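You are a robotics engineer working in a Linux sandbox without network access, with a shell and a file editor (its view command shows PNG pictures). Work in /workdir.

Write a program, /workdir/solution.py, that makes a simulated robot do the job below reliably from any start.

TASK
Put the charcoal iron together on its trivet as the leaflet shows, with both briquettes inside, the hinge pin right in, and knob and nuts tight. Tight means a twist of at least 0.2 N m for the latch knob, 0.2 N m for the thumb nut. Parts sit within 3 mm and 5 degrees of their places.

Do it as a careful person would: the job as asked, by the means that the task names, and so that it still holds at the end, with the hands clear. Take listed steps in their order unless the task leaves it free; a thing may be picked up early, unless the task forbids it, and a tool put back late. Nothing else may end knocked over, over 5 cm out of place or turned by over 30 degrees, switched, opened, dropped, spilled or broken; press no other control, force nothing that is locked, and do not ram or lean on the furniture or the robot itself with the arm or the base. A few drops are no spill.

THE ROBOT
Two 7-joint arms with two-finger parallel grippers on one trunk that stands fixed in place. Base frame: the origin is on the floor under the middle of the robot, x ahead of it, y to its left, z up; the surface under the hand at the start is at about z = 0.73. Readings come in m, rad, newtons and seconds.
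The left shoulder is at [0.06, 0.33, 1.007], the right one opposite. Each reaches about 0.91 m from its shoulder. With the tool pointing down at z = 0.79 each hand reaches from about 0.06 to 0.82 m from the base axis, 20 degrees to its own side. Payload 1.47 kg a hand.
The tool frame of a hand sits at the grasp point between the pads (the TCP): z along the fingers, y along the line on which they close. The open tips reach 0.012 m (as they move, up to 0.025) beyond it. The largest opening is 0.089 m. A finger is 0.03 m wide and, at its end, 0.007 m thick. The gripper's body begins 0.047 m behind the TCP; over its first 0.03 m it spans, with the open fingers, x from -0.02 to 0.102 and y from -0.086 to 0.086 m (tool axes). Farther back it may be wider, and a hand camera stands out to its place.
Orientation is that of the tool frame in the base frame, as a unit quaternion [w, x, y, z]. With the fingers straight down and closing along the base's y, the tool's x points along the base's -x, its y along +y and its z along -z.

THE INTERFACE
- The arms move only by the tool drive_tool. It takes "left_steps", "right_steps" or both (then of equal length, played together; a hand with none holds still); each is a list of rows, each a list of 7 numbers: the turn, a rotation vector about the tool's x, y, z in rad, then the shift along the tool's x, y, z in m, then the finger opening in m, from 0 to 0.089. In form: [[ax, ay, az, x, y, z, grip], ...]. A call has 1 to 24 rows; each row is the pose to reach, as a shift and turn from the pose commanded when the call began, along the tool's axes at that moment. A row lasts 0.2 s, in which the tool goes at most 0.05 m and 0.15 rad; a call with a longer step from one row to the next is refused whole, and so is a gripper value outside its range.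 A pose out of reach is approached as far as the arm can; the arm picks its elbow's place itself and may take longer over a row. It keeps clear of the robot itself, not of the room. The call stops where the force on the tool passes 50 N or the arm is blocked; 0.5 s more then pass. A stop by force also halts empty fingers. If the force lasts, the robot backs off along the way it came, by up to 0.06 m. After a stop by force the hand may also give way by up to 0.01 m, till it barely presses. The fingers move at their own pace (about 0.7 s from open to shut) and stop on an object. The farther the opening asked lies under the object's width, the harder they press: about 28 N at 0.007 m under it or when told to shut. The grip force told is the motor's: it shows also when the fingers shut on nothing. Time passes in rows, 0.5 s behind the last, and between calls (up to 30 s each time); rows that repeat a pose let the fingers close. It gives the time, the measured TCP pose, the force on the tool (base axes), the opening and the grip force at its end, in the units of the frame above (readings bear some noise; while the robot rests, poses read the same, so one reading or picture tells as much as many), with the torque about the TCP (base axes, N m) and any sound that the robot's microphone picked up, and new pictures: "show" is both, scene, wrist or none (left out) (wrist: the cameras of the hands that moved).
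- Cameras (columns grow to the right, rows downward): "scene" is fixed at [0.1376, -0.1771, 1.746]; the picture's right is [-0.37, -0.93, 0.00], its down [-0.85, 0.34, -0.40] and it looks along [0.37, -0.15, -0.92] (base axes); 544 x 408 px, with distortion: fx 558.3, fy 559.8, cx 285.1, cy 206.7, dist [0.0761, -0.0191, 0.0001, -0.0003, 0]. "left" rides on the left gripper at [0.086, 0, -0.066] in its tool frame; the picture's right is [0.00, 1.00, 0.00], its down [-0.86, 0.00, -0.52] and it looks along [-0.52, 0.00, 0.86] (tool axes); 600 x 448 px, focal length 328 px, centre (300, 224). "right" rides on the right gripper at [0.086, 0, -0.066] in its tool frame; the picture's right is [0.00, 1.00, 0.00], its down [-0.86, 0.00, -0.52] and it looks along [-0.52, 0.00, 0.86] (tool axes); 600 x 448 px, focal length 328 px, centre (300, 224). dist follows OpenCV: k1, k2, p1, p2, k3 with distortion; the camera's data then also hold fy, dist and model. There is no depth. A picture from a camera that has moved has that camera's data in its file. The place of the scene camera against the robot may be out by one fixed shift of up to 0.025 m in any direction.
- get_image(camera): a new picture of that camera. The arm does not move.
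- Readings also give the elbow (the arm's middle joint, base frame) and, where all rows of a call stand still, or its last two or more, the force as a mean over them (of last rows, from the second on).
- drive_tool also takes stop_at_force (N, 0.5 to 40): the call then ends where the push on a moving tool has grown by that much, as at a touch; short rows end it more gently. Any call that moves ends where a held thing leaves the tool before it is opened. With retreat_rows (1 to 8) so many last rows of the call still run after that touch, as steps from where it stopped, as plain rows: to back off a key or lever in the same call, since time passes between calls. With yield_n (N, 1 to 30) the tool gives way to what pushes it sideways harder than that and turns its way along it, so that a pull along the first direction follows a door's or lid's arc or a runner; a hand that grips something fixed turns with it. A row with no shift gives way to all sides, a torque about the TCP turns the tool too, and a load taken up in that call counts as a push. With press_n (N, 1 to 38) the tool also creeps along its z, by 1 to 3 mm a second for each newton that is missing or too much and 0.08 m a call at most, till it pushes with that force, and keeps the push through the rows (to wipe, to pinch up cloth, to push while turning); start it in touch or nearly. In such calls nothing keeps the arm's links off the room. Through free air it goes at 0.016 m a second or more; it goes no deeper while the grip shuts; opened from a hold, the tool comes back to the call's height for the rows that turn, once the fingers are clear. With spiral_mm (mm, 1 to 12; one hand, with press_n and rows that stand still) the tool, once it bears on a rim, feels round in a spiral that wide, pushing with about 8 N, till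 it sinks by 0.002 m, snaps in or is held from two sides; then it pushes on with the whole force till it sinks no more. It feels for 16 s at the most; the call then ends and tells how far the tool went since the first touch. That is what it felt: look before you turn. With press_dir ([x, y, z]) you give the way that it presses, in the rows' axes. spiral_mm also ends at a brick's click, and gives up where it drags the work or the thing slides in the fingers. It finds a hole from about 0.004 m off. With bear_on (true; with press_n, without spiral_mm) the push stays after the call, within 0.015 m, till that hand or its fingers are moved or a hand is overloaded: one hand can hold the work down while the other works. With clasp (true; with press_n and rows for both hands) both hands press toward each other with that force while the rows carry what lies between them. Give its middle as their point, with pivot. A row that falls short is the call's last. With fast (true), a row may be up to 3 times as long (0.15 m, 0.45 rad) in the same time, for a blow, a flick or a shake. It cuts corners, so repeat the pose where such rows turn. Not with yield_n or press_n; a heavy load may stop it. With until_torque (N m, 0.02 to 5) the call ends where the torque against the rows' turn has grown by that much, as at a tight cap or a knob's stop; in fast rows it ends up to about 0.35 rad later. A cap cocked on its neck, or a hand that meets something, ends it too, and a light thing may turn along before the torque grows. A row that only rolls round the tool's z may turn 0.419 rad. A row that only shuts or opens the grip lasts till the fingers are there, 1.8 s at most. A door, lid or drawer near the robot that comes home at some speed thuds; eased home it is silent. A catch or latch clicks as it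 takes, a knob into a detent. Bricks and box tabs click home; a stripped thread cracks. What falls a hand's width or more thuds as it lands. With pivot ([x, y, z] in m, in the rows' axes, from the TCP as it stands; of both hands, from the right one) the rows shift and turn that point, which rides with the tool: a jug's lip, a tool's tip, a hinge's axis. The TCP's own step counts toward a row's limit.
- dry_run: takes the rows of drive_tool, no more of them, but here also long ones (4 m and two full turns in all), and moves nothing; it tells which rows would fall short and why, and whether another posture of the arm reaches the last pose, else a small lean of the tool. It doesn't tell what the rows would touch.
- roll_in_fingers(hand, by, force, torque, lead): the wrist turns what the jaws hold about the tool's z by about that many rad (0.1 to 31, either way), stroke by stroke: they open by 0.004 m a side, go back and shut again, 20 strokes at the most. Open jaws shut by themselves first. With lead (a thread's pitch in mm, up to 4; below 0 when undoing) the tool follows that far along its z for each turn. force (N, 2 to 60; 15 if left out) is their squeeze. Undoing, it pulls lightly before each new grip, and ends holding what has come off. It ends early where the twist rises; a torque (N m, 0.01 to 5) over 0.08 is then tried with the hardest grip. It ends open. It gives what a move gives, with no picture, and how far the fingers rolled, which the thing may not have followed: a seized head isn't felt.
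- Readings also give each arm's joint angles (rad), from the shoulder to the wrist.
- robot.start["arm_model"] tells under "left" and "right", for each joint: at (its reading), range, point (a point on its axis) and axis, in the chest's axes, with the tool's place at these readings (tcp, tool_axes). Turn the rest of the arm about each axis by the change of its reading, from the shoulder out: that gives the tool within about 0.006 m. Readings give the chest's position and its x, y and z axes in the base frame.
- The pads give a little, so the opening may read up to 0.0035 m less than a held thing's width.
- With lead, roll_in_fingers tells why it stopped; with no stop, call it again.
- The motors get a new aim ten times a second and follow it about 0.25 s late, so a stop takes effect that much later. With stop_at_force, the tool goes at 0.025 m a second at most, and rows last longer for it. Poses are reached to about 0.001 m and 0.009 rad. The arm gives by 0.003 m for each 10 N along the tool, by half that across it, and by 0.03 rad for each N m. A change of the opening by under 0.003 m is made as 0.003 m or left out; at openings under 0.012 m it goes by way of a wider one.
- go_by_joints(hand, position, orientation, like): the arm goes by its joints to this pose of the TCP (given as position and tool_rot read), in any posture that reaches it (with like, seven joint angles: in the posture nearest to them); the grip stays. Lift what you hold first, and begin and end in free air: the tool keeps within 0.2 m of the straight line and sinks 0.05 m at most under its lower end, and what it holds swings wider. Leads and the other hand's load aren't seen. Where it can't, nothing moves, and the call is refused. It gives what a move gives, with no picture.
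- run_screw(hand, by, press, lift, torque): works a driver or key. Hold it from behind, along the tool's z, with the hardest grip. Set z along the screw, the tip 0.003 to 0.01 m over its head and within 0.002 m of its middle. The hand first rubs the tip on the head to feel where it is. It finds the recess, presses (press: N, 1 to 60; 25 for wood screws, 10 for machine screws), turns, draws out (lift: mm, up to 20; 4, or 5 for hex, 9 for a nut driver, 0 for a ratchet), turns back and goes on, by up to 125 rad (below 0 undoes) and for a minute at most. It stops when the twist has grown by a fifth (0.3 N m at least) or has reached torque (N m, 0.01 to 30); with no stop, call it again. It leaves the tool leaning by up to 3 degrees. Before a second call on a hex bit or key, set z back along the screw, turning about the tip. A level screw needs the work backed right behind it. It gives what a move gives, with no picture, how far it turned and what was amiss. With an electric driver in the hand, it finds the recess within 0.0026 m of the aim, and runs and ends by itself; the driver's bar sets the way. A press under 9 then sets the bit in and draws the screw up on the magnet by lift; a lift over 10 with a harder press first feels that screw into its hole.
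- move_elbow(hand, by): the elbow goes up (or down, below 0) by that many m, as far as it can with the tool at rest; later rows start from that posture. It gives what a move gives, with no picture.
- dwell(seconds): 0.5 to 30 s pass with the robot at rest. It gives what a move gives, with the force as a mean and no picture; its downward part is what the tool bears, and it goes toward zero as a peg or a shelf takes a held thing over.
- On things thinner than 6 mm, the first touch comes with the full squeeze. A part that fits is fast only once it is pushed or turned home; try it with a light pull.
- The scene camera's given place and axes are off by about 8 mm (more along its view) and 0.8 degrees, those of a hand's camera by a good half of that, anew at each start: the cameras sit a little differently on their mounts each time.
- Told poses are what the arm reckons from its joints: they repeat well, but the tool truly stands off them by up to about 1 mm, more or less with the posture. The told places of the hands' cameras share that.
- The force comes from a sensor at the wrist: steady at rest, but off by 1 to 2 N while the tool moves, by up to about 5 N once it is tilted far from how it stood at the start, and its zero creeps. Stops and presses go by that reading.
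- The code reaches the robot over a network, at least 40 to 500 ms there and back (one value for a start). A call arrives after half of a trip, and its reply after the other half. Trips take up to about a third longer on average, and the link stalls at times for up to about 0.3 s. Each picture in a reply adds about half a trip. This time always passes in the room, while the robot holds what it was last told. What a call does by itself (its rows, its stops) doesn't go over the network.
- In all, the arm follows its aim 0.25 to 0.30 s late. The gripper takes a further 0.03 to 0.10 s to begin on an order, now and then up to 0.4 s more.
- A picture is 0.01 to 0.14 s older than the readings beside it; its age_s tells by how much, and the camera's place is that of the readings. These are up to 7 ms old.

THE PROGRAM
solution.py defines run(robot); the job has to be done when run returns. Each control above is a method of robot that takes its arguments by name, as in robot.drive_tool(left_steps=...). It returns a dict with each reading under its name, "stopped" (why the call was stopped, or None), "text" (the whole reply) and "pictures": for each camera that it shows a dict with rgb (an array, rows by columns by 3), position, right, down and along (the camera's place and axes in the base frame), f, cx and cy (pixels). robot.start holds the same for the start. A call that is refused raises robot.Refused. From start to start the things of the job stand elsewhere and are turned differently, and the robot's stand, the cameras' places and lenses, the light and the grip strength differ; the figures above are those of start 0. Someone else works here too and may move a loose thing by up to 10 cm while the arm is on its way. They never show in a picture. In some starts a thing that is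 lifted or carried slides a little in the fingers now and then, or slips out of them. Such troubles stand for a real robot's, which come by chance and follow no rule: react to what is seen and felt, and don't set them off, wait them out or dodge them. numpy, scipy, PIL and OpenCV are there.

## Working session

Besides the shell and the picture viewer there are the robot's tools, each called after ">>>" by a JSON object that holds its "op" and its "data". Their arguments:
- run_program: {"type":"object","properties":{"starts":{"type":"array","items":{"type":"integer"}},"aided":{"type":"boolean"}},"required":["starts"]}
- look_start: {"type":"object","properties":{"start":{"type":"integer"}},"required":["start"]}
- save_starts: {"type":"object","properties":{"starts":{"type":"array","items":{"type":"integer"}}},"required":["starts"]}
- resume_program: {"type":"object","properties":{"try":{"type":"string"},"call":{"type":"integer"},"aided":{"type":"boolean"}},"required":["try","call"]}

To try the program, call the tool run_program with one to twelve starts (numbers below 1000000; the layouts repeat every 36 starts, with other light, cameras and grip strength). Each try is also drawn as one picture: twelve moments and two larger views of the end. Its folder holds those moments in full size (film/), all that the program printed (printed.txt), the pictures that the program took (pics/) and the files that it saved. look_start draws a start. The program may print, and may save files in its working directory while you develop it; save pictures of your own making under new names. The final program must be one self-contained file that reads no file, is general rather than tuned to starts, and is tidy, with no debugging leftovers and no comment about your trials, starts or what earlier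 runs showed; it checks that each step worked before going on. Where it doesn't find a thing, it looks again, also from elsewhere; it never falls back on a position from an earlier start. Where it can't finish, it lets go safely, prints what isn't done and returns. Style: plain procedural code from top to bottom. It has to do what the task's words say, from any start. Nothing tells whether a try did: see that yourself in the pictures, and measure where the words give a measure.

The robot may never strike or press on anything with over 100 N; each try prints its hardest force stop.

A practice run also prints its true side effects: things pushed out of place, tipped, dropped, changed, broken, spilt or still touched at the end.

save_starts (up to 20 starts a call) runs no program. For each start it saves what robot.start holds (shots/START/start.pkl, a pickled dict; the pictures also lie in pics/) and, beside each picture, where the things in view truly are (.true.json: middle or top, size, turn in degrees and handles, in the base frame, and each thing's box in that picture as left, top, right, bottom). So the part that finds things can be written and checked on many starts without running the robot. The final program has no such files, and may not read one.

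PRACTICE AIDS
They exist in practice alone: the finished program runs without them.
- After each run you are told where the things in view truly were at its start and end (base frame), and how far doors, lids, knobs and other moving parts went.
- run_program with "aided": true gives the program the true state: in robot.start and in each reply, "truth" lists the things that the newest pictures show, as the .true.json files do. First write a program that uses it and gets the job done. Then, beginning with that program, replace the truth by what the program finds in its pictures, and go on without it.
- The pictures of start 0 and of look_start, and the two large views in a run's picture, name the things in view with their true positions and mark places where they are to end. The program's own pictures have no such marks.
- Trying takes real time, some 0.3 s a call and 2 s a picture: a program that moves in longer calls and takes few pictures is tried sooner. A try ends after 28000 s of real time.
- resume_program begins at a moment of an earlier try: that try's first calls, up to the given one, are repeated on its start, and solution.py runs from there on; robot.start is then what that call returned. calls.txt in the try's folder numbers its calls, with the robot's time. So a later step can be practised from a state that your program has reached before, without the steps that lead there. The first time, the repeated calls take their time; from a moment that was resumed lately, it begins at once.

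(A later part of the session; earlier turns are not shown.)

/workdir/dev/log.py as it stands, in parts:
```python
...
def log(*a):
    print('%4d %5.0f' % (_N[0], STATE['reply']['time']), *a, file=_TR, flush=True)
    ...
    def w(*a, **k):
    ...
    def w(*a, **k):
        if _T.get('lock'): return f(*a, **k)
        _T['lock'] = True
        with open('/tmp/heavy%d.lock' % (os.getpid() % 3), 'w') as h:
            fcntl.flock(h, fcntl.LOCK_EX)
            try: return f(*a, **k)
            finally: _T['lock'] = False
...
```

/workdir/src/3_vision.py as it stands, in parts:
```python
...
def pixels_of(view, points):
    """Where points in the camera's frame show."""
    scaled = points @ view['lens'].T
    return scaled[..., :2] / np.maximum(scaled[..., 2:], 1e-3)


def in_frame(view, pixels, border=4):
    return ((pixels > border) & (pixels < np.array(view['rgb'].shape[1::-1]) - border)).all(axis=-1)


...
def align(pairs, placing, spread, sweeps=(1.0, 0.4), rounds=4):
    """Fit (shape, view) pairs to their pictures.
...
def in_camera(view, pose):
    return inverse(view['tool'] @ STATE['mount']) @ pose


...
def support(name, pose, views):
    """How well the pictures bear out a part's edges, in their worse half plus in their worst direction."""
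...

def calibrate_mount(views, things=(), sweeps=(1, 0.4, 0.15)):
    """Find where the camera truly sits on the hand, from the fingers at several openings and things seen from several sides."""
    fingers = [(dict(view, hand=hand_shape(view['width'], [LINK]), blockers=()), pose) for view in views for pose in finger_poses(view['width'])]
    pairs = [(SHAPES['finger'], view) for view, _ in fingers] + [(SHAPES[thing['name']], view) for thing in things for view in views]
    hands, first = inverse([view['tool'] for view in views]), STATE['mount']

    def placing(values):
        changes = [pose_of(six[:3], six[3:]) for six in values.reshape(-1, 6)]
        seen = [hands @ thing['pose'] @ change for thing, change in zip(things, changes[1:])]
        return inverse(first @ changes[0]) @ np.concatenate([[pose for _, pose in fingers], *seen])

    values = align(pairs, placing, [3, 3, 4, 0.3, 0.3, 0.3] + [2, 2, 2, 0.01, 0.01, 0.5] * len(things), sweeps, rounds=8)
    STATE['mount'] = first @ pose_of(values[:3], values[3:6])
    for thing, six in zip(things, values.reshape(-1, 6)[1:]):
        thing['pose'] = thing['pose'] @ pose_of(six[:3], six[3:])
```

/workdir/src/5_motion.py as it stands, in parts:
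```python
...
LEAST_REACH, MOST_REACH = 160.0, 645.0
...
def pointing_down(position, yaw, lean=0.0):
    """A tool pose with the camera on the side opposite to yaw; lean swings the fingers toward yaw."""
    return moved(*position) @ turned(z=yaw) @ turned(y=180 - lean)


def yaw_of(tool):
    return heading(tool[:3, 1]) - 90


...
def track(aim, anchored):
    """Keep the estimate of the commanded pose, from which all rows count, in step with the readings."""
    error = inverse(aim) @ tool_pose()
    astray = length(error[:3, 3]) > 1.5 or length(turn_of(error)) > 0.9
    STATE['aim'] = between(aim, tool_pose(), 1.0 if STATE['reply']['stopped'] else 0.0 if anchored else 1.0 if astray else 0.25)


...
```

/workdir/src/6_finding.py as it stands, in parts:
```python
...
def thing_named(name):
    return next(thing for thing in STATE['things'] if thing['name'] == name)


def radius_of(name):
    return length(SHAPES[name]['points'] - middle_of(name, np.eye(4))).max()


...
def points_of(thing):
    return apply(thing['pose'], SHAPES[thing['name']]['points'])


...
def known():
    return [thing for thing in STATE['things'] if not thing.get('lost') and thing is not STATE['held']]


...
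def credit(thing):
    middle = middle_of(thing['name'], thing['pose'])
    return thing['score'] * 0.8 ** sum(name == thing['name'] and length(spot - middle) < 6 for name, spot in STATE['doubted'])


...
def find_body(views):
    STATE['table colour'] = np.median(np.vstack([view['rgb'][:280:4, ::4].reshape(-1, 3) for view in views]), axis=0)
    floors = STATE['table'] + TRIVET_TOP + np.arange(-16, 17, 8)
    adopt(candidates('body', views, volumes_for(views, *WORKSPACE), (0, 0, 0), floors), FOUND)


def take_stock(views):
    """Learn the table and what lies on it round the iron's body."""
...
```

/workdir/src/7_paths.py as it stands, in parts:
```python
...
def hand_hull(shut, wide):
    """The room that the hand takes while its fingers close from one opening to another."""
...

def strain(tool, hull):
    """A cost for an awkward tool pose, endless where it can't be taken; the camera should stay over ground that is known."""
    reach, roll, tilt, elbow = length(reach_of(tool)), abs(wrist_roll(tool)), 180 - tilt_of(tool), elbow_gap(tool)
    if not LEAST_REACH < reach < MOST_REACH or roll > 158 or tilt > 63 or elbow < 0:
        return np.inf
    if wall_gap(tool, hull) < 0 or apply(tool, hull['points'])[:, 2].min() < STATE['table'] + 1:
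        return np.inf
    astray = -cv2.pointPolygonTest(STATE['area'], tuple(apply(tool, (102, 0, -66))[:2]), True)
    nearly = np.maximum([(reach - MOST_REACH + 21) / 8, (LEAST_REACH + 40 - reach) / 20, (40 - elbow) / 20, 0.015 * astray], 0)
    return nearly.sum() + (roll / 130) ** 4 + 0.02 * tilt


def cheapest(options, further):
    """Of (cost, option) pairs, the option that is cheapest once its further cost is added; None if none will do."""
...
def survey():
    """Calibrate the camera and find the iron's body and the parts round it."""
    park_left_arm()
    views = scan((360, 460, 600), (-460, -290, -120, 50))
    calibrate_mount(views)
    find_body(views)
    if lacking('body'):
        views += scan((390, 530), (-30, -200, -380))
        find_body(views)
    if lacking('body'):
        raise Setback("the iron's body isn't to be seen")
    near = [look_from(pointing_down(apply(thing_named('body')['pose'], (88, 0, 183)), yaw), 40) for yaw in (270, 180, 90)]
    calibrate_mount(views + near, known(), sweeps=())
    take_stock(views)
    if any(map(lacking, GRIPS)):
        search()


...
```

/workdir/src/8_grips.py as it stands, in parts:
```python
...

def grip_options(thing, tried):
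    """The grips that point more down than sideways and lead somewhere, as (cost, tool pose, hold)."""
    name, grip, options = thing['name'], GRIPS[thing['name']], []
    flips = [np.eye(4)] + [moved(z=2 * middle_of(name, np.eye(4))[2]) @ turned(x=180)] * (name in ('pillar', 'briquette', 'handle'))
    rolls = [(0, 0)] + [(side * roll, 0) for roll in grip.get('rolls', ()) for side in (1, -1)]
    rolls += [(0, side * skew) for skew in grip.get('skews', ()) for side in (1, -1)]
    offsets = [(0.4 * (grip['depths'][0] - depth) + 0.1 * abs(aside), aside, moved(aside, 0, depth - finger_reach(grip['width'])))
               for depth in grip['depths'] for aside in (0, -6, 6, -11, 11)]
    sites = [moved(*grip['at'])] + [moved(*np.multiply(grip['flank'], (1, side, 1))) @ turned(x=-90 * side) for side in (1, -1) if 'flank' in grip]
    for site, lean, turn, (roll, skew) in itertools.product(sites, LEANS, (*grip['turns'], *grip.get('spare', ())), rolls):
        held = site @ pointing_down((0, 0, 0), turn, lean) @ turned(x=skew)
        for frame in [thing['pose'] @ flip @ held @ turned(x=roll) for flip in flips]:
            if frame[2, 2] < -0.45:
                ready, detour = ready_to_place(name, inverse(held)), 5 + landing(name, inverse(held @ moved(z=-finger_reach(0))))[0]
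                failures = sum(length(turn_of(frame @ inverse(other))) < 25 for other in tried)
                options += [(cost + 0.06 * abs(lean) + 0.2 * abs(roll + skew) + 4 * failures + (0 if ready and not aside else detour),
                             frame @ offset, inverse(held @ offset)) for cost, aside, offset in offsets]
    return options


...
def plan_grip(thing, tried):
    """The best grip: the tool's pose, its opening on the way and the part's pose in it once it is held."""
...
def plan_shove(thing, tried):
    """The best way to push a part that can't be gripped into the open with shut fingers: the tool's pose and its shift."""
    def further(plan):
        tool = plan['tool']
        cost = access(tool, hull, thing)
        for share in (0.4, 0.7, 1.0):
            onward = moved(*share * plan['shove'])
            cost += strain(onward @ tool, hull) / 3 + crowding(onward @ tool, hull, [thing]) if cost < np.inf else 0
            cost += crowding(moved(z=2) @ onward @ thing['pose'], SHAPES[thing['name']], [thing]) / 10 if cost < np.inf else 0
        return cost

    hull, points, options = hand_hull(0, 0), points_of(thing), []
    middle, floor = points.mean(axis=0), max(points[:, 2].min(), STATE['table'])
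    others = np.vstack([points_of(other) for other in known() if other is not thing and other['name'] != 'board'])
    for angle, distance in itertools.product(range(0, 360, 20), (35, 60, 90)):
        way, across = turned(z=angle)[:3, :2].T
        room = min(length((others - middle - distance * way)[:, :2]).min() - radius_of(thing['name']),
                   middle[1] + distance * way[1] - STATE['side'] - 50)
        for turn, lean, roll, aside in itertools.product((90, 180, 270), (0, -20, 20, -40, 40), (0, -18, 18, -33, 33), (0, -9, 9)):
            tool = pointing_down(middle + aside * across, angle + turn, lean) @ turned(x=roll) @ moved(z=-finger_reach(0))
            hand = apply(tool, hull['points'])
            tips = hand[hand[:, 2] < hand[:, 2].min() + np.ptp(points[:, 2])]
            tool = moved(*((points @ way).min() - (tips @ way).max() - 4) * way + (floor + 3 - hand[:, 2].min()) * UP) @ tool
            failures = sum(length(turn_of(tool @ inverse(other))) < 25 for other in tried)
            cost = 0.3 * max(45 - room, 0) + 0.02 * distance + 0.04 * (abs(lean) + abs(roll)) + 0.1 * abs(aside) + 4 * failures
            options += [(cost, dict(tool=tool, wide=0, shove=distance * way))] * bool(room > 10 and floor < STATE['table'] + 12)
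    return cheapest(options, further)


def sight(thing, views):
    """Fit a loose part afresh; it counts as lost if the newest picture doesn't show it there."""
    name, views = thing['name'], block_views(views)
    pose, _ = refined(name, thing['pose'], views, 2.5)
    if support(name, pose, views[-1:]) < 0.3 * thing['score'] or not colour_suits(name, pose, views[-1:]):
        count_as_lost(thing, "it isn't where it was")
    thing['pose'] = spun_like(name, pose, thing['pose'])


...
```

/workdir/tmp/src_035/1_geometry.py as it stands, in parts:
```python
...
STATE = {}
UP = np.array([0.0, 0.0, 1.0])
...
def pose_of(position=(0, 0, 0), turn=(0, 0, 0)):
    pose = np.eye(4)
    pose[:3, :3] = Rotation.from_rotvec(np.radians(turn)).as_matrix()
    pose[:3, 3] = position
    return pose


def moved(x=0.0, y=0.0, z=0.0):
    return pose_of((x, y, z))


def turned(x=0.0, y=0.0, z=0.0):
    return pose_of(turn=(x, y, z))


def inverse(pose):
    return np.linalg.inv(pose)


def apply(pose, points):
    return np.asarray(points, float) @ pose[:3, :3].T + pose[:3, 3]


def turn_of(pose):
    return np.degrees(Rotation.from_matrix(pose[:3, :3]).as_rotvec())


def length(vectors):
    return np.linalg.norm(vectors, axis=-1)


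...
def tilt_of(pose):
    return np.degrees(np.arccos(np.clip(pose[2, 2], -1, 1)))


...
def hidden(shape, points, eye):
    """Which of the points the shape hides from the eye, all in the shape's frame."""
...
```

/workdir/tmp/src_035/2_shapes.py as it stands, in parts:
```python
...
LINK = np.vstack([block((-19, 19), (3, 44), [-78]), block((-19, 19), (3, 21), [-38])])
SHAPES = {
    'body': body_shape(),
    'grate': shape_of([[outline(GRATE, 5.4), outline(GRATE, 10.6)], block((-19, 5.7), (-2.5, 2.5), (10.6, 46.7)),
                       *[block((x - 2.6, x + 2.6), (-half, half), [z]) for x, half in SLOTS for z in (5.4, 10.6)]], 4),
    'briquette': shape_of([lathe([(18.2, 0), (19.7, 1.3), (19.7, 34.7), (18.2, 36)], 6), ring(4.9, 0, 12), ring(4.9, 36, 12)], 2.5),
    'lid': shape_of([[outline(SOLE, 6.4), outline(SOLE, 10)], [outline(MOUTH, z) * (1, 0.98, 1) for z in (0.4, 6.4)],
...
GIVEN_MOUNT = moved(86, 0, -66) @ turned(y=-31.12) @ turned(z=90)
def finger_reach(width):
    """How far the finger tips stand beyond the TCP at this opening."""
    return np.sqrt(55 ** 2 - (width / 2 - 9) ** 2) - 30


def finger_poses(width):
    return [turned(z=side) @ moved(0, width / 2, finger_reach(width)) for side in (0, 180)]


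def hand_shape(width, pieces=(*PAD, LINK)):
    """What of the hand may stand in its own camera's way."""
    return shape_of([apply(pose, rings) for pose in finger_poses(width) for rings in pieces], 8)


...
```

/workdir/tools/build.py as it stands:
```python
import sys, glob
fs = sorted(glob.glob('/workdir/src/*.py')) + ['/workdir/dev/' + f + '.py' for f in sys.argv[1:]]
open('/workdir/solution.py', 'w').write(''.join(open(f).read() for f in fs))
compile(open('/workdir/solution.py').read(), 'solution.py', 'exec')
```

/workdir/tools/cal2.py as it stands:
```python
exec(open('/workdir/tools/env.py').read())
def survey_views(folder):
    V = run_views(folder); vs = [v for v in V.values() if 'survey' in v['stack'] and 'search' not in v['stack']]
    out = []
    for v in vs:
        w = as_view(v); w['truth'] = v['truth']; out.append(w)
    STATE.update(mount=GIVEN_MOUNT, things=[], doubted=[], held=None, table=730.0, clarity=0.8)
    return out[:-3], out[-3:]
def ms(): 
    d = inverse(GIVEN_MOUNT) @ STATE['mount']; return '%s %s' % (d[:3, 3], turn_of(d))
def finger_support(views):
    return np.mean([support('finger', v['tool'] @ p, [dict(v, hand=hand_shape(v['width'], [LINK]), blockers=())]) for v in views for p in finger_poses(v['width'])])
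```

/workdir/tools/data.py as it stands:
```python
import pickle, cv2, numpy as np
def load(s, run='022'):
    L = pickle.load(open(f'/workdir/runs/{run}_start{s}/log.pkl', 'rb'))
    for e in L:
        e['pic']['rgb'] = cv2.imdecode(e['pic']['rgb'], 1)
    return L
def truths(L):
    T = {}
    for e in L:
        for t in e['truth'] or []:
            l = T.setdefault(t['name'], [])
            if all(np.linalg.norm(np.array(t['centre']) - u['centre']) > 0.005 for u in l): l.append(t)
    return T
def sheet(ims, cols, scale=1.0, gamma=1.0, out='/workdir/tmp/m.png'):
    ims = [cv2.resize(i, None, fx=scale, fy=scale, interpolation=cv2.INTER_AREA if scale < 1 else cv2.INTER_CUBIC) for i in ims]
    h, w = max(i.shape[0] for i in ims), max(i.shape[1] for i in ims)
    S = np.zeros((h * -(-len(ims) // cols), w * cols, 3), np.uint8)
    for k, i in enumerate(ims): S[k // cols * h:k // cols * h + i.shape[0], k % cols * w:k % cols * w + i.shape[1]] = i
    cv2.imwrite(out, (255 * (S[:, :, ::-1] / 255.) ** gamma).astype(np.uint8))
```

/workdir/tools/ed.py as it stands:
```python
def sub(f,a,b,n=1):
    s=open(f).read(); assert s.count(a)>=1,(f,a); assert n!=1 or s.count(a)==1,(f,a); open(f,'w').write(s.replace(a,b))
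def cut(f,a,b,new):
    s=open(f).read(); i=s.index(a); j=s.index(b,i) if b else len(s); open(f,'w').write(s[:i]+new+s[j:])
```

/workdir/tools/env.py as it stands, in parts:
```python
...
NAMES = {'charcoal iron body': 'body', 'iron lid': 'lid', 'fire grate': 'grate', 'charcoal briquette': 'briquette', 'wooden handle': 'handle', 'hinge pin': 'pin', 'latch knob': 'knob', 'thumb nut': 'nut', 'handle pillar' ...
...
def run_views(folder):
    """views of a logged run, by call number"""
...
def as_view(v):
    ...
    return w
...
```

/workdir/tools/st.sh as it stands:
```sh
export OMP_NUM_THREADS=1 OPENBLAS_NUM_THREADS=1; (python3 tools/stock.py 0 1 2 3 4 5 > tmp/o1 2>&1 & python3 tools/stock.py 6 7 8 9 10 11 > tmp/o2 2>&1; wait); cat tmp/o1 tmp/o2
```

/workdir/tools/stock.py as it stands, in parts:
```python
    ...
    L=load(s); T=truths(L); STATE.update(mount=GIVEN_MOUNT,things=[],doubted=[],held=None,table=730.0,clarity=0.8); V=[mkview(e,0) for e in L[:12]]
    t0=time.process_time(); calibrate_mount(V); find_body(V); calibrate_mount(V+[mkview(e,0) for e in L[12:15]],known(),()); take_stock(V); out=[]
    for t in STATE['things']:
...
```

```bash
cd /workdir && python3 - <<'E'
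import sys; sys.path.insert(0,'tools')
from ed import *
cut('src/3_vision.py', "def calibrate_mount(", None, '''def fingers_in(views):
    return [(dict(view, hand=hand_shape(view['width'], [LINK]), blockers=()), pose) for view in views for pose in finger_poses(view['width'])]


def calibrate_mount(views, things=(), sweeps=(1, 0.4, 0.15)):
    """Find where the camera truly sits on the hand, from the fingers at several openings and things seen from several sides."""
    fingers = fingers_in(views)
    pairs = [(SHAPES['finger'], view) for view, _ in fingers] + [(SHAPES[thing['name']], view) for thing in things for view in views]
    hands, first = inverse([view['tool'] for view in views]), STATE['mount']

    def placing(values):
        changes = [pose_of(six[:3], six[3:]) for six in values.reshape(-1, 6)]
        seen = [hands @ thing['pose'] @ change for thing, change in zip(things, changes[1:])]
        return inverse(first @ changes[0]) @ np.concatenate([[pose for _, pose in fingers], *seen])

    values = align(pairs, placing, [3, 3, 4, 0.3, 0.3, 0.3] + [2, 2, 2, 0.01, 0.01, 0.5] * len(things), sweeps, rounds=8)
    STATE['mount'] = first @ pose_of(values[:3], values[3:6])
    for thing, six in zip(things, values.reshape(-1, 6)[1:]):
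        thing['pose'] = thing['pose'] @ pose_of(six[:3], six[3:])


def find_mount(views):
    """Calibrate from many first guesses and keep the result that the fingers' edges bear out best."""
    results = []
    for along, aside in itertools.product((-14, -7, 0, 7, 14), ((0, 0), (7, 0), (-7, 0), (0, 7), (0, -7))):
        STATE['mount'] = GIVEN_MOUNT @ moved(*aside, along)
        calibrate_mount(views)
        results.append((sum(support('finger', view['tool'] @ pose, [view]) for view, pose in fingers_in(views)), STATE['mount']))
    STATE['mount'] = max(results, key=lambda result: result[0])[1]
''')
sub('src/7_paths.py', "    calibrate_mount(views)\n    find_body(views)", "    find_mount(views)\n    find_body(views)")
sub('tools/stock.py', "calibrate_mount(V); find_body", "find_mount(V); find_body")
sub('src/6_finding.py', "length(spot - middle) < 6", "length(spot - middle) < 15")
E
cat > tmp/t1.py <<'E'
exec(open('/workdir/tools/cal2.py').read())
for folder in sys.argv[1:]:
    V, N = survey_views(folder); t0=time.process_time()
    find_mount(V); a=ms(); t1=time.process_time()-t0
    find_body(V); b=thing_named('body'); s0=b['score']; t=tilt_of(b['pose'])
    calibrate_mount(V+N, known(), ()); take_stock(V)
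    print(folder, a, '->', ms(), '%.2f %.0fs'%(finger_support(V), t1), 'body %.2f t%.1f %.2f'%(s0, t, support('body', b['pose'], V+N)), 'table %.1f'%STATE['table'], ' '.join('%s %.2f'%(t['name'][:3], t['score']) for t in STATE['things'] if 'score' in t), flush=True)
E
export OMP_NUM_THREADS=1; python3 tmp/t1.py 035_start42 035_start4 032_start11 > tmp/o1 & python3 tmp/t1.py 035_start41 032_start1 035_start38 > tmp/o2; wait; cat tmp/o1 tmp/o2
```

```text
035_start42 [-2.73 -0.59 10.51] [0.5  0.26 0.16] -> [-2.53 -0.56 10.51] [0.54 0.19 0.26] 0.60 6s body 0.84 t0.0 0.87 table 727.7 bod 0.84 gra 0.99 han 0.71 boa 0.66 lid 0.65 nut 0.88 bri 0.83 pil 0.83 bri 0.77 pil 0.70 kno 0.66 pin 0.65 nut 0.74
035_start4 [-4.88 -0.76 -5.09] [-0.1   0.39  0.03] -> [-4.9  -1.02 -5.  ] [-0.25  0.41  0.06] 0.81 6s body 1.13 t0.0 1.11 table 728.5 bod 1.13 gra 1.07 boa 1.03 han 1.00 lid 0.72 nut 1.14 nut 1.13 pil 1.04 pil 1.03 bri 0.93 bri 0.92 pin 0.72 kno 0.71
032_start11 [-1.77 -0.37  5.36] [0.05 0.26 0.34] -> [-1.75 -0.82  5.5 ] [-0.23  0.27  0.38] 0.47 6s body 0.78 t0.0 0.74 table 728.7 bod 0.78 gra 0.81 boa 0.72 han 0.57 lid 0.52 nut 0.86 pil 0.85 kno 0.74 bri 0.73 nut 0.72 bri 0.68 pil 0.59 pin 0.56
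035_start41 [-0.08  2.04  4.95] [ 0.34  0.07 -0.18] -> [0.14 1.78 4.98] [ 0.17 -0.03 -0.12] 0.63 6s body 0.94 t0.0 0.93 table 728.6 bod 0.94 han 0.88 gra 0.85 boa 0.68 lid 0.63 nut 1.05 pil 1.01 nut 1.00 pil 0.90 kno 0.83 bri 0.80 bri 0.78 pin 0.64
032_start1 [ 0.06 -0.61  7.03] [-0.14  0.04  0.  ] -> [ 0.06 -0.72  7.  ] [-0.2   0.03 -0.  ] 0.64 6s body 1.01 t0.0 0.99 table 729.1 bod 1.01 boa 1.02 gra 1.01 han 0.92 lid 0.64 pil 1.00 nut 0.99 nut 0.97 kno 0.96 pil 0.96 bri 0.89 bri 0.85 pin 0.68
035_start38 [ 3.61 -2.6   0.45] [-0.12  0.07  0.1 ] -> [ 3.65 -2.87  0.49] [-0.28  0.05  0.08] 0.82 6s body 1.10 t0.0 1.07 table 728.6 bod 1.10 han 1.10 gra 1.07 boa 1.04 lid 0.78 pil 1.21 pil 1.17 nut 1.13 nut 1.08 bri 0.99 kno 0.98 pin 0.91 bri 0.86
```

```bash
cd /workdir && python3 - <<'E'
import sys; sys.path.insert(0,'tools')
from ed import *
cut('src/8_grips.py', "    hull, points, options = hand_hull(0, 0), points_of(thing), []", "def sight(", '''    hull, points, options = hand_hull(0, 0), points_of(thing), []
    middle, floor = points.mean(axis=0), max(points[:, 2].min(), STATE['table'])
    others = np.vstack([points_of(other) for other in known() if other is not thing])
    for angle in range(0, 360, 20) if floor < STATE['table'] + 12 else ():
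        way, across = turned(z=angle)[:3, :2].T
        ends = []
        for distance in (35, 60, 90, 130):
            end = middle + distance * way
            room = min(length((others - end)[:, :2]).min() - radius_of(thing['name']), end[1] - STATE['side'] - 50)
            if end[1] > min(middle[1] - 1, STATE['side'] + 70) and astray(end) < astray(middle) + 40:
                ends.append((0.3 * max(45 - room, 0) + 0.02 * distance + 0.05 * astray(end), distance * way))
        for turn, lean, roll, aside in itertools.product((90, 180, 270), (0, -20, 20, -40, 40), (0, -18, 18, -33, 33), (0, -9, 9)):
            tool = pointing_down(middle + aside * across, angle + turn, lean) @ turned(x=roll) @ moved(z=-finger_reach(0))
            hand = apply(tool, hull['points'])
            tips = hand[hand[:, 2] < hand[:, 2].min() + np.ptp(points[:, 2])]
            tool = moved(*((points @ way).min() - (tips @ way).max() - 4) * way + (floor - hand[:, 2].min()) * UP) @ tool
            awkward = 0.04 * (abs(lean) + abs(roll)) + 0.1 * abs(aside) + 4 * failures(tool, tried)
            options += [(cost + awkward + 0.4 * rise, dict(tool=moved(z=rise) @ tool, wide=0, shove=shove))
                        for cost, shove in ends for rise in (3, 11)]
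    return cheapest(options, further)


''')
sub('src/8_grips.py', """                failures = sum(length(turn_of(frame @ inverse(other))) < 25 for other in tried)
                options += [(cost + 0.06 * abs(lean) + 0.2 * abs(roll + skew) + 4 * failures + (0 if ready and not aside else detour),
                             frame @ offset, inverse(held @ offset)) for cost, aside, offset in offsets]
""", """                awkward = 0.06 * abs(lean) + 0.2 * abs(roll + skew) + 4 * failures(frame, tried)
                options += [(cost + awkward + (0 if ready and not aside else detour), frame @ offset, inverse(held @ offset))
                            for cost, aside, offset in offsets]
""")
sub('src/8_grips.py', "def grip_options(thing, tried):", '''def failures(tool, tried):
    return sum(length(turn_of(tool @ inverse(other))) < 25 for other in tried)


def grip_options(thing, tried):''')
sub('src/7_paths.py', """    astray = -cv2.pointPolygonTest(STATE['area'], tuple(apply(tool, (102, 0, -66))[:2]), True)
    nearly = np.maximum([(reach - MOST_REACH + 21) / 8, (LEAST_REACH + 40 - reach) / 20, (40 - elbow) / 20, 0.015 * astray], 0)
    return nearly.sum() + (roll / 130) ** 4 + 0.02 * tilt
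""", """    nearly = np.maximum([(reach - MOST_REACH + 21) / 8, (LEAST_REACH + 40 - reach) / 20, (40 - elbow) / 20], 0)
    return nearly.sum() + 0.015 * astray(apply(tool, (102, 0, -66))) + (roll / 130) ** 4 + 0.02 * tilt
""")
sub('src/7_paths.py', "def strain(tool, hull):", '''def astray(point):
    """How far a point lies outside the area over which the parts were spread."""
    return max(-cv2.pointPolygonTest(STATE['area'], tuple(point[:2]), True), 0)


def strain(tool, hull):''')
sub('src/5_motion.py', "    astray = length(error", "    adrift = length(error")
sub('src/5_motion.py', "1.0 if astray else", "1.0 if adrift else")
E
cat tools/nogrip.py
cat > tmp/t2.py <<'E'
exec(open('/workdir/tools/env.py').read())
def _ts(P): return '%s y%.1f t%.1f' % (P[:3, 3], yaw_of(P) % 360, 180 - tilt_of(P))
for folder, k, call, name in (('035_start4', 5, 260, 'knob'), ('035_start42', 4, 299, 'pin')):
    STATE.update(pickle.load(open(f'runs/{folder}/state{k}.pkl','rb'))['state']); V = run_views(folder)
    v = V[min(c for c in V if c >= call)]; STATE['things'] = v['things']; STATE['held']=None
    t = thing_named(name); t['lost'] = False; print(t['pose'][:3,3], tilt_of(t['pose']), STATE['side'], thing_named('board')['pose'][:3,3])
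    for _ in range(4):
        t0=time.process_time(); p = plan_grip(t, []) or plan_shove(t, [])
        print(p and (_ts(p['tool']), p.get('shove')), time.process_time()-t0)
        if not p or 'shove' not in p: break
        t['pose'] = moved(*p['shove']) @ t['pose']
E
python3 tmp/t2.py
```

```text
exec(open('/workdir/tools/env.py').read())
import random
class R: start=pickle.load(open('shots/0/start.pkl','rb'))
rng=random.Random(int(sys.argv[1])); res={}
for n in range(int(sys.argv[2])):
    s=rng.randrange(12); k=rng.choice([1,2,4,5,6,7,8,9,10])
    begin(R); STATE.update(pickle.load(open(f'tmp/stock{s}.pkl','rb')))
    for step in STEPS[:k]:
        loose(step['name'])[0].update(placed=True,pose=thing_named(step['base'])['pose']@step['seat'])
    name=STEPS[k]['name']; t=loose(name)[0]; B=thing_named('body')['pose']
    tilt=rng.choice([(0,0,0)]*2+[q for q in KINDS[name][2] if q in ((0,90,0),(90,0,0),(0,180,0))]*2)
    while True:
        p=apply(B,(rng.uniform(-150,400),rng.uniform(-200,200),0)); t['pose']=moved(p[0],p[1])@turned(z=rng.uniform(0,360))@resting(name,tilt,STATE['table'])
        P=points_of(t); gaps={o['name']+str(i):distance_to(SHAPES[o['name']],apply(inverse(o['pose']),P)).min() for i,o in enumerate(known()) if o is not t}
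        g=min(gaps.values())
        if 0<g<rng.choice([3,25]) and P[:,1].mean()>STATE['side']+10: break
    t0=time.time(); r=''
    for i in range(3):
        if plan_grip(t,[]): r+='ok'; break
        if i==0: print(s,k,name,tilt,'body-frame',apply(inverse(B),middle_of(name,t['pose']))[:2].round(),'gap %.0f'%g,min(gaps,key=gaps.get),'bx %.0f'%B[0,3],end=' ')
        o=plan_shove(t,[])
        if not o: r+='NONE'; break
        r+='s'; t['pose']=moved(*o['shove'])@t['pose']; print('| shove',o['shove'][:2].round(),'y%.0f t%.0f'%(yaw_of(o['tool']),180-tilt_of(o['tool'])),end=' ')
    res.setdefault(r,[]).append(name)
    if r!='ok': print(r,'%.0fs'%(time.time()-t0),flush=True)
print({k:len(v) for k,v in res.items()})
[ 559.53 -552.25  748.26] 123.49635228789226 -604.0 [ 515.43 -465.15  728.32]
('[ 515.36 -566.31  756.69] y200.0 t18.0', array([122.16,  44.46,   0.  ])) 8.198104026
('[ 672.62 -504.51  763.4 ] y177.0 t35.5', None) 2.671670690000001
[ 494.86 -601.56  740.23] 0.00045864415129540293 -655.0 [ 464.16 -515.15  732.55]
('[ 455.65 -600.36  768.58] y180.0 t18.0', array([60.,  0.,  0.])) 35.262879319999996
('[ 539.3  -632.11  763.52] y246.3 t26.7', array([45.  , 77.94,  0.  ])) 3.8570828479999975
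('[ 579.35 -528.12  759.73] y192.4 t0.0', None) 0.19297818999999805
```

```bash
cd /workdir && python3 tools/build.py log awk
```

```text
(no output)
```

>>> {"op": "run_program", "data": {"starts": [42,45,46], "aided": true}}

```text
start 42: the program ran to its end; ended at 1399 s after 703 calls; force stops 0; side effects: none; picture: runs/036_start42/film.png
truly, at the start (base frame, m): fire grate middle [0.452, -0.066, 0.754], turned -90.0 degrees; charcoal briquette middle [0.32, -0.042, 0.748], turned 178.0 degrees; charcoal briquette middle [0.313, -0.178, 0.748], turned 134.0 degrees; iron lid middle [0.591, -0.329, 0.783], turned -84.0 degrees; hinge pin middle [0.487, -0.57, 0.746], turned -90.0 degrees; handle pillar middle [0.341, -0.279, 0.758], turned 48.0 degrees; handle pillar middle [0.365, -0.372, 0.758], turned 72.0 degrees; wooden handle middle [0.298, -0.386, 0.743], turned -104.0 degrees; latch knob middle [0.405, -0.536, 0.753], turned 37.0 degrees; thumb nut middle [0.422, -0.434, 0.742], turned -69.0 degrees; thumb nut middle [0.458, -0.506, 0.745], turned 165.0 degrees; pressure screw middle [0.505, 0.065, 0.767], turned -90.0 degrees; charcoal iron body middle [0.46, -0.293, 0.791], turned -90.0 degrees; wing nut middle [0.435, 0.095, 0.749], turned -90.0 degrees; spacer tube middle [0.58, 0.05, 0.764], turned -90.0 degrees; crank middle [0.322, 0.13, 0.741], turned 0.0 degrees
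truly, at the end (base frame, m): fire grate middle [0.452, -0.066, 0.754], turned -90.0 degrees; charcoal briquette middle [0.319, -0.039, 0.748], turned 150.0 degrees; charcoal briquette middle [0.318, -0.19, 0.748], turned 120.0 degrees; iron lid middle [0.591, -0.329, 0.783], turned -84.0 degrees; hinge pin middle [0.346, -0.439, 0.738], turned -60.0 degrees; handle pillar middle [0.519, -0.139, 0.758], turned 55.0 degrees; handle pillar middle [0.365, -0.372, 0.758], turned 72.0 degrees; wooden handle middle [0.295, -0.384, 0.743], turned -108.0 degrees; latch knob middle [0.37, -0.114, 0.745], turned 90.0 degrees; thumb nut middle [0.333, -0.274, 0.737], turned -166.0 degrees; pressure screw middle [0.505, 0.065, 0.767], turned -90.0 degrees; wing nut middle [0.435, 0.095, 0.749], turned -90.0 degrees; crank middle [0.322, 0.13, 0.741], turned 0.0 degrees; wing nut middle [0.435, 0.18, 0.749], turned -90.0 degrees; spacer tube middle [0.58, 0.05, 0.764], turned -90.0 degrees; thick washer middle [0.515, 0.135, 0.749], turned -90.0 degrees
done

start 45: the program ran to its end; ended at 1799 s after 763 calls; force stops 0; side effects: ci pillar1 on the floor; picture: runs/036_start45/film.png
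truly, at the start (base frame, m): fire grate middle [0.469, -0.085, 0.754], turned -67.0 degrees; charcoal briquette middle [0.358, -0.06, 0.748], turned 53.0 degrees; charcoal briquette middle [0.324, -0.275, 0.748], turned -114.0 degrees; iron lid middle [0.632, -0.302, 0.783], turned -93.0 degrees; hinge pin middle [0.538, -0.57, 0.746], turned -90.0 degrees; handle pillar middle [0.345, -0.329, 0.758], turned -47.0 degrees; handle pillar middle [0.405, -0.359, 0.758], turned 150.0 degrees; wooden handle middle [0.367, -0.476, 0.743], turned 66.0 degrees; latch knob middle [0.415, -0.592, 0.745], turned 157.0 degrees; thumb nut middle [0.504, -0.462, 0.745], turned -89.0 degrees; thumb nut middle [0.555, -0.479, 0.745], turned 61.0 degrees; pressure screw middle [0.555, 0.065, 0.767], turned -90.0 degrees; wing nut middle [0.485, 0.095, 0.749], turned -90.0 degrees; spacer tube middle [0.63, 0.05, 0.764], turned -90.0 degrees; charcoal iron body middle [0.51, -0.293, 0.791], turned -90.0 degrees; crank middle [0.372, 0.13, 0.741], turned 0.0 degrees
truly, at the end (base frame, m): fire grate middle [0.469, -0.085, 0.754], turned -67.0 degrees; charcoal briquette middle [0.401, -0.28, 0.748], turned 20.0 degrees; charcoal briquette middle [0.406, -0.53, 0.748], turned -120.0 degrees; iron lid middle [0.632, -0.302, 0.783], turned -93.0 degrees; hinge pin middle [0.383, -0.205, 0.738], turned -61.0 degrees; handle pillar middle [0.406, -0.355, 0.758], turned -73.0 degrees; wooden handle middle [0.367, -0.476, 0.743], turned 66.0 degrees; latch knob middle [0.581, -0.132, 0.745], turned 59.0 degrees; thumb nut middle [0.382, -0.13, 0.737], turned -42.0 degrees; thumb nut middle [0.441, -0.191, 0.737], turned -32.0 degrees; charcoal iron body middle [0.51, -0.293, 0.791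], turned -90.0 degrees; pressure screw middle [0.555, 0.065, 0.767], turned -90.0 degrees; leaflet middle [0.809, -0.207, 0.863], turned -93.0 degrees; spacer tube middle [0.63, 0.05, 0.764], turned -90.0 degrees; spacer tube middle [0.63, 0.1, 0.764], turned -90.0 degrees; upper roller middle [0.374, 0.44, 0.759], turned -180.0 degrees
done

start 46: the program ran to its end; ended at 924 s after 463 calls; force stops 0; side effects: ci pillar0 is still touched; picture: runs/036_start46/film.png
truly, at the start (base frame, m): fire grate middle [0.462, -0.141, 0.754], turned -153.0 degrees; charcoal briquette middle [0.286, -0.081, 0.748], turned -85.0 degrees; charcoal briquette middle [0.29, -0.166, 0.748], turned 95.0 degrees; iron lid middle [0.528, -0.348, 0.783], turned -93.0 degrees; hinge pin middle [0.437, -0.62, 0.746], turned -90.0 degrees; handle pillar middle [0.251, -0.515, 0.758], turned 104.0 degrees; handle pillar middle [0.275, -0.474, 0.758], turned 121.0 degrees; wooden handle middle [0.277, -0.315, 0.743], turned -52.0 degrees; latch knob middle [0.424, -0.559, 0.753], turned -103.0 degrees; thumb nut middle [0.327, -0.468, 0.737], turned -156.0 degrees; thumb nut middle [0.374, -0.562, 0.745], turned 35.0 degrees; pressure screw middle [0.455, 0.015, 0.767], turned -90.0 degrees; spacer tube middle [0.53, 0.0, 0.764], turned -90.0 degrees; charcoal iron body middle [0.41, -0.343, 0.791], turned -90.0 degrees; spacer tube middle [0.53, 0.05, 0.764], turned -90.0 degrees; thick washer middle [0.465, 0.085, 0.749], turned -90.0 degrees
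truly, at the end (base frame, m): fire grate middle [0.462, -0.141, 0.754], turned -153.0 degrees; charcoal briquette middle [0.301, -0.09, 0.748], turned -90.0 degrees; charcoal briquette middle [0.277, -0.18, 0.747], turned -8.0 degrees; iron lid middle [0.528, -0.348, 0.783], turned -93.0 degrees; hinge pin middle [0.437, -0.62, 0.746], turned -90.0 degrees; handle pillar middle [0.302, -0.516, 0.804], turned 174.0 degrees; handle pillar middle [0.304, -0.48, 0.738], turned 0.0 degrees; wooden handle middle [0.277, -0.314, 0.743], turned -52.0 degrees; latch knob middle [0.424, -0.559, 0.753], turned -103.0 degrees; thumb nut middle [0.35, -0.14, 0.737], turned 16.0 degrees; thumb nut middle [0.366, -0.088, 0.737], turned 37.0 degrees; charcoal iron body middle [0.411, -0.343, 0.791], turned -90.0 degrees; lower roller middle [0.354, 0.375, 0.759], turned 180.0 degrees; wing nut middle [0.385, 0.13, 0.749], turned -90.0 degrees; thick washer middle [0.465, 0.145, 0.749], turned -90.0 degrees; coil spring middle [0.53, 0.15, 0.753], turned -90.0 degrees
withdrawing the hand: the hand met something on its way down
done
```

```bash
cd /workdir && for s in 42 45 46; do echo "#### $s"; grep -E "awk|GOT|fail|PUSHED|SETBACK|STOPPED|RESTORED|ASTRAY|LEANT|Trace|no turn|search ->|NONE" runs/036_start$s/trace.txt | grep -v "plan_grip -> NONE" | cut -c1-150; done
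```

```text
#### 42
  46    76 ==== awk knob 1 0
 105   194 search -> knob [ 369.3 -131.8  728. ] y128.5 t0.0 s0.70 err [-0.7 -0.8 -1.5] dy-0.5 truetilt 0 lacking: 
 118   221 GOT knob err [-0.4 -0.9 -1.7] dy-0.1 truetilt 0
 126   237 ==== awk pillar 1 1
 236   431 search ->  lacking: pillar
 301   563 search ->  lacking: pillar
 313   602 fail the hand met something
 326   620 search -> pillar [ 353.9 -305.8  736. ] y104.9 t87.7 s0.52 err [-0.3  0.2 -0.9] dy-0.1 truetilt 90 lacking: 
 339   649 fail the hand met something
 379   722 GOT pillar err [-0.  -0.3 -2. ] dy-0.4 truetilt 0
 382   730 feel SETBACK it slipped out of the fingers
 382   730 fail it slipped out of the fingers
 382   730 ==== awk pin 0 1
 397   765 PUSHED pin [ 572.3 -486.8  743.2] y0.0 t0.0
 435   837 search -> pin [ 542.6 -502.6  740.2] y3.2 t12.8 s0.71 err [-0.2  0.2 -3. ] dy0.2 truetilt 77 pillar [ 518.7 -139.5  728.2] y1.3 t0.0 s0.84 
 450   868 GOT pin err [-0.7 -0.1 -1.5] dy0.2 truetilt 77
 460   888 ==== awk nut 2 0
 521  1015 no turn
 521  1015 no turn
 534  1064 GOT nut err [ 0.2 -1.1 -2.6] dy-0.5 truetilt 0
 542  1081 ==== awk nut 1 1
 562  1117 no turn
 576  1164 PUSHED nut [ 328.8 -277.5  727.6] y-0.8 t0.0
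 590  1183 search -> nut [ 332.5 -274.1  727.9] y-0.2 t0.0 s1.21 err [-0.5 -0.1 -2.1] dy-0.2 truetilt 0 lacking: 
 603  1211 GOT nut err [-0.9  0.1 -2.5] dy0.2 truetilt 0
 612  1228 ==== awk briquette 1 1
 641  1282 sight SETBACK it isn't where it was
 641  1282 prep fail it isn't where it was
 654  1299 search -> briquette [ 344.  -190.3  728. ] y0.3 t0.0 s0.72 err [-0.  -0.3 -2. ] dy0.3 truetilt 0 lacking: 
 667  1335 PUSHED briquette [ 308.9 -190.4  728.2] y-0.4 t0.0
 680  1353 search -> briquette [ 317.4 -190.4  728. ] y-0.4 t0.0 s0.79 err [-0.6 -0.4 -2. ] dy-0.4 truetilt 0 lacking: 
 693  1380 GOT briquette err [-0.3 -0.4 -1.6] dy-0.1 truetilt 0
#### 45
  40    86 ==== awk nut 1 1
 129   293 search -> nut [ 431.3 -293.   729.1] y-6.9 t0.0 s1.14 err [ 0.3  0.  -0.9] dy0.1 truetilt 0 lacking: 
 143   346 PUSHED nut [ 408.9 -165.6  728.9] y-6.7 t0.0
 155   367 search -> nut [ 441.4 -190.4  728.8] y-0.2 t0.0 s1.21 err [ 0.4  0.6 -1.2] dy-0.2 truetilt 0 lacking: 
 155   367 plan_shove -> NONE
 155   367 fail there is no way to get at it
 168   412 search -> nut [ 504.2 -462.   736.6] y84.0 t0.0 s0.76 err [ 0.2 -0.  -1.4] dy0.0 truetilt 0 lacking: 
 182   444 GOT nut err [-0.   0.8 -1.4] dy-0.2 truetilt 0
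 192   468 ==== awk briquette 1 1
 213   513 no turn
 225   547 PUSHED briquette [ 400.4 -288.7  729.1] y30.4 t0.0
 238   568 search -> briquette [ 401.6 -279.7  729.1] y20.3 t0.0 s0.60 err [ 0.6  0.3 -0.9] dy0.3 truetilt 0 lacking: 
 251   600 GOT briquette err [ 0.8  0.6 -1.7] dy0.3 truetilt 0
 260   621 ==== awk pillar 1 1
 273   647 STOPPED stopped in row 4 (right hand): the held thing left the tool; the commanded pose is now the measured one _awk/set_down/travel
 273   647 set_down SETBACK it slipped out of the fingers
 273   647 prep fail it slipped out of the fingers
 285   667 search -> pillar [ 407.3 -359.4  728.9] y0.5 t0.0 s0.71 err [ 0.3  0.6 -1.1] dy-0.5 truetilt 0 lacking: 
 300   714 PUSHED pillar [ 285.  -403.6  729.4] y0.4 t0.0
 363   854 search ->  lacking: pillar
 376   895 GOT pillar err [ 0.6  0.5 -0.6] dy0.4 truetilt 0
 384   914 ==== awk nut 2 0
 392   931 sight SETBACK it isn't where it was
 392   931 prep fail it isn't where it was
 461  1080 search -> nut [371.7 -76.  728.8] y7.7 t0.0 s1.14 err [-0.3  1.  -1.2] dy-0.3 truetilt 0 lacking: pillar
 474  1120 GOT nut err [-0.3  0.4 -1.5] dy-0.4 truetilt 0
 482  1140 ==== awk pin 0 1
 498  1188 PUSHED pin [ 623.9 -486.2  744.8] y0.0 t0.0
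 511  1210 search -> pin [ 595.2 -500.9  742.1] y4.5 t11.9 s0.67 err [1.4 1.3 0.2] dy0.5 truetilt 77 pillar [ 467.  -142.   753.1] y-160.5 t93.7 s0.50
 524  1245 GOT pin err [ 0.4  0.8 -0.7] dy0.2 truetilt 77
 534  1269 ==== awk knob 1 0
 671  1582 search -> knob [377.4 -91.3 742.3] y25.2 t90.4 s0.48 err [ 0.2  0.5 -0.8] dy28.2 truetilt 90 lacking: pillar
 753  1774 GOT knob err [-0.5  1.4 -1.1] dy0.1 truetilt 0
#### 46
  44    77 ==== awk nut 2 0
  56   116 pick_up SETBACK the fingers didn't close on it
  56   116 prep fail the fingers didn't close on it
  69   137 GOT nut err [-0.   1.1 -1.4] dy0.4 truetilt 0
  79   158 ==== awk nut 1 1
  99   195 no turn
 111   232 PUSHED nut [368.5 -83.7 728.1] y1.3 t0.0
 123   248 search -> nut [363.1 -86.2 729.8] y-22.1 t15.2 s1.25 err [-1.2  1.1 -0.5] dy-0.1 truetilt 0 lacking: 
 126   261 sight SETBACK it isn't where it was
 126   261 fail it isn't where it was
 139   279 search -> nut [ 339.9 -403.4  728.8] y-18.7 t0.0 s1.23 err [-0.1 -0.4 -1.2] dy0.3 truetilt 0 lacking: 
 153   310 GOT nut err [-0.4  0.4 -1.7] dy-0.1 truetilt 0
 162   331 ==== awk briquette 1 1
 217   429 search -> briquette [ 296.5 -186.3  746.1] y-125.4 t89.5 s0.82 err [ 0.4  0.4 -0.7] dy10.6 truetilt 90 lacking: 
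 230   461 PUSHED briquette [ 278.8 -156.   746.3] y173.9 t89.9
 244   480 search -> briquette [ 274.1 -197.5  745.9] y-178.7 t90.1 s0.82 err [-0.4  0.4 -1.2] dy9.3 truetilt 90 lacking: 
 257   506 GOT briquette err [-0.3 -0.3 -1.3] dy-0.2 truetilt 0
 265   522 ==== awk pillar 1 1
 321   624 search -> pillar [ 505.3 -168.7  744.3] y116.6 t56.6 s0.61 err [190.9 331.2  21.7] dy-0.4 truetilt 90 lacking: 
 324   643 sight SETBACK it isn't where it was
 324   643 fail it isn't where it was
 388   758 search ->  lacking: pillar
 402   796 GOT pillar err [ 0.1  0.  -1. ] dy-0.4 truetilt 0
 407   808 set_down SETBACK the hand met something on its way down
 407   808 fail the hand met something on its way down
 409   809 GOT pillar err [ 0.7  0.1 -1.8] dy-0.3 truetilt 4
 414   820 set_down SETBACK the hand met something on its way down
 414   820 fail the hand met something on its way down
 414   820 ==== awk knob 1 0
 420   834 set_down SETBACK the hand met something on its way down
 420   834 prep fail the hand met something on its way down
 427   848 set_down SETBACK the hand met something on its way down
 427   848 fail the hand met something on its way down
 433   860 set_down SETBACK the hand met something on its way down
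 433   860 fail the hand met something on its way down
 439   874 set_down SETBACK the hand met something on its way down
 439   874 fail the hand met something on its way down
 439   874 ==== awk pin 0 1
 445   887 set_down SETBACK the hand met something on its way down
 445   887 fail the hand met something on its way down
 451   899 set_down SETBACK the hand met something on its way down
 451   899 fail the hand met something on its way down
 457   912 set_down SETBACK the hand met something on its way down
 457   912 fail the hand met something on its way down
 462   923 set_down SETBACK the hand met something on its way down
```

```bash
cd /workdir && awk '$1>=44 && $1<=153' runs/036_start46/trace.txt | cut -c1-170 | grep -v "let_go\|feel ->\|measure_hold" | head -60
```

```text
  44    77 take_stock -> table 728.5 side -703 clar 0.98 mount [ 0.5  2.1 -0.6] [-0.4 -0.1 -0.5]
  44    77 ==== awk nut 2 0
  44    77 plan_grip -> nut tool [ 327.2 -467.7  756.6] y164.0 t0.0 w40 hold [ 0.   0.  27.9] lean 0.0 side -0.0
  46    99 sight -> [ 327.  -467.4  728.7] y-1.4 t0.0 s1.49 err [ 0.   0.6 -1.3] dy-0.4 truetilt 0
  49   103 sight -> [ 327.  -467.4  728.7] y-1.8 t0.0 s1.27 err [ 0.   0.6 -1.3] dy0.2 truetilt 0
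  51   107 sight -> [ 327.  -467.5  728.5] y-1.6 t0.0 s1.04 err [-0.   0.5 -1.5] dy0.4 truetilt 0
  56   116 pick_up SETBACK the fingers didn't close on it
  56   116 prep fail the fingers didn't close on it
  56   116 plan_grip -> nut tool [ 374.  -562.2  764.6] y182.2 t0.0 w40 hold [ 0.   0.  27.9] lean 0.0 side -0.0
  58   120 sight -> [ 373.8 -562.1  736.3] y2.6 t0.0 s1.24 err [-0.2 -0.1 -1.7] dy-0.4 truetilt 0
  61   124 sight -> [ 373.7 -562.   736.3] y3.0 t0.0 s1.29 err [-0.3 -0.  -1.7] dy-0.0 truetilt 0
  63   128 sight -> [ 373.7 -562.1  736.4] y3.4 t0.0 s1.06 err [-0.3 -0.1 -1.6] dy0.4 truetilt 0
  67   135 pick_up -> w26.2 hold [-0.1  0.  27.2] lean 0.0 side 0.0
  69   137 GOT nut err [-0.   1.1 -1.4] dy0.4 truetilt 0
  69   137 set_down start
  79   158 ==== awk nut 1 1
  79   158 plan_grip -> nut tool [ 350.9 -114.9  756.4] y195.0 t0.0 w40 hold [ 0.  -0.  27.9] lean 0.0 side 0.0
  81   162 sight -> [ 351.5 -115.   728.5] y-0.5 t0.0 s1.42 err [-0.5 -0.  -1.5] dy-0.5 truetilt 0
  84   166 sight -> [ 351.4 -115.2  728.2] y-0.8 t0.0 s1.39 err [-0.6 -0.2 -1.8] dy0.2 truetilt 0
  86   170 sight -> [ 351.5 -115.1  728.6] y-1.1 t0.0 s1.00 err [-0.5 -0.1 -1.4] dy-0.1 truetilt 0
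  90   178 pick_up -> w25.9 hold [ 0.1 -0.  28. ] lean 0.0 side 0.0
  91   179 set_down start
  99   195 no turn
  99   195 plan_shove -> nut tool [ 335.5 -141.5  755.8] y150.0 t0.0 by [17.5 30.3  0. ]
 101   214 sight -> [ 351.4 -114.1  728.6] y0.5 t0.0 s1.46 err [ 0.4 -0.1 -1.4] dy0.5 truetilt 0
 104   218 sight -> [ 351.1 -114.   728.5] y0.8 t0.0 s1.36 err [ 0.1 -0.  -1.5] dy-0.2 truetilt 0
 106   222 sight -> [ 351.  -114.1  728.1] y1.3 t0.0 s1.13 err [ 0.  -0.1 -1.9] dy0.3 truetilt 0
 111   232 PUSHED nut [368.5 -83.7 728.1] y1.3 t0.0
 111   232 search for nut
 123   248 search -> nut [363.1 -86.2 729.8] y-22.1 t15.2 s1.25 err [-1.2  1.1 -0.5] dy-0.1 truetilt 0 lacking: 
 123   248 plan_grip -> nut tool [ 327.  -467.5  756.3] y43.4 t0.0 w40 hold [ 0.  -0.  27.9] lean 0.0 side -0.0
 126   261 sight SETBACK it isn't where it was
 126   261 fail it isn't where it was
 126   261 search for nut
 139   279 search -> nut [ 339.9 -403.4  728.8] y-18.7 t0.0 s1.23 err [-0.1 -0.4 -1.2] dy0.3 truetilt 0 lacking: 
 139   279 plan_grip -> nut tool [ 339.9 -403.4  756.6] y26.3 t0.0 w40 hold [ 0.  -0.  27.9] lean 0.0 side -0.0
 142   293 sight -> [ 339.6 -402.8  731.2] y-18.8 t4.4 s1.27 err [-0.9  0.1  1.2] dy0.2 truetilt 0
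 145   297 sight -> [ 339.9 -403.3  728.7] y-18.8 t0.0 s0.80 err [-0.1 -0.3 -1.3] dy0.2 truetilt 0
 147   301 sight -> [ 339.9 -403.4  728.8] y-19.0 t0.0 s0.49 err [-0.1 -0.4 -1.2] dy-0.0 truetilt 0
 151   308 pick_up -> w26.2 hold [ 0.6  0.  28. ] lean 0.0 side 0.0
 153   310 GOT nut err [-0.4  0.4 -1.7] dy-0.1 truetilt 0
 153   310 set_down start
```

```bash
cd /workdir && cat > tools/lying.py <<'E'
exec(open('/workdir/tools/env.py').read())
def searches(folder):
    """list of lists of views: consecutive search pictures"""
    V = run_views(folder); out = []; last = None
    for c, v in V.items():
        if 'search' in v['stack']:
            key = [(t['name'], bool(t.get('lost'))) for t in v['things']]
            if last is None or last != key: out.append([])
            out[-1].append(v); last = key
        else: last = None
    return out
def load_state(folder):
    STATE.update(pickle.load(open(sorted(glob.glob(f'/workdir/runs/{folder}/state*.pkl'))[0], 'rb'))['state']); STATE['doubted'] = []
def colours(name, pose, views):
    corners, seen = SHAPES[name]['corners'][0], []
    for view in views:
        points = apply(in_camera(view, pose), (corners + corners.mean(axis=0)) / 2)
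        pixels = pixels_of(view, points)
        keep = in_frame(view, pixels) & ~hidden(view['hand'], apply(STATE['mount'], points), STATE['mount'][:3, 3])
        seen += [view['rgb'][row, column] for column, row in pixels[keep].astype(int)]
    if not seen: return np.nan, np.nan
    _, g, b = np.log((np.array(seen) + 5.0) / (STATE['table colour'] + 5)).T
    return np.median(g), np.median(g - b)
E
cat > tmp/t3.py <<'E'
exec(open('/workdir/tools/lying.py').read())
ims=[]
for folder in ('036_start42','036_start46','036_start45','033_start2','033_start5','032_start4'):
    load_state(folder)
    for S in searches(folder):
        if not any(t['name']=='pillar' and t.get('lost') for t in S[0]['things']): continue
        tr=[(k,t) for k,v in enumerate(S) for t in v['truth'] if NAMES.get(t['name'])=='pillar' and 60<t['tilt']<120]
        if not tr: continue
        cs=np.array([t['centre'] for k,t in tr])*1000
        print(folder, S[0]['call'], len(S), 'seen in', len(tr), 'first', cs[0], 'last', cs[-1], 'moves', length(np.diff(cs,axis=0)).round().astype(int))
        k,t=tr[len(tr)//2]; w=as_view(S[k]); p=pixels_of(w, apply(inverse(w['tool']@STATE['mount']), cs[len(tr)//2])).astype(int)
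        im=np.pad(w['rgb'],((50,50),(50,50),(0,0)))[max(p[1],0):,max(p[0],0):][:100,:100]
        if im.shape==(100,100,3): ims.append(cv2.resize(im,None,fx=2,fy=2,interpolation=cv2.INTER_CUBIC))
ims+= [ims[0]*0]*(-len(ims)%6)
cv2.imwrite('tmp/a.png', np.vstack([np.hstack(ims[i:i+6]) for i in range(0,len(ims),6)])[:,:,::-1])
E
python3 tmp/t3.py
```

```text
Traceback (most recent call last):
  File "/workdir/tmp/t3.py", line 4, in <module>
    load_state(folder)
    ~~~~~~~~~~^^^^^^^^
  File "<string>", line 13, in load_state
IndexError: list index out of range
```

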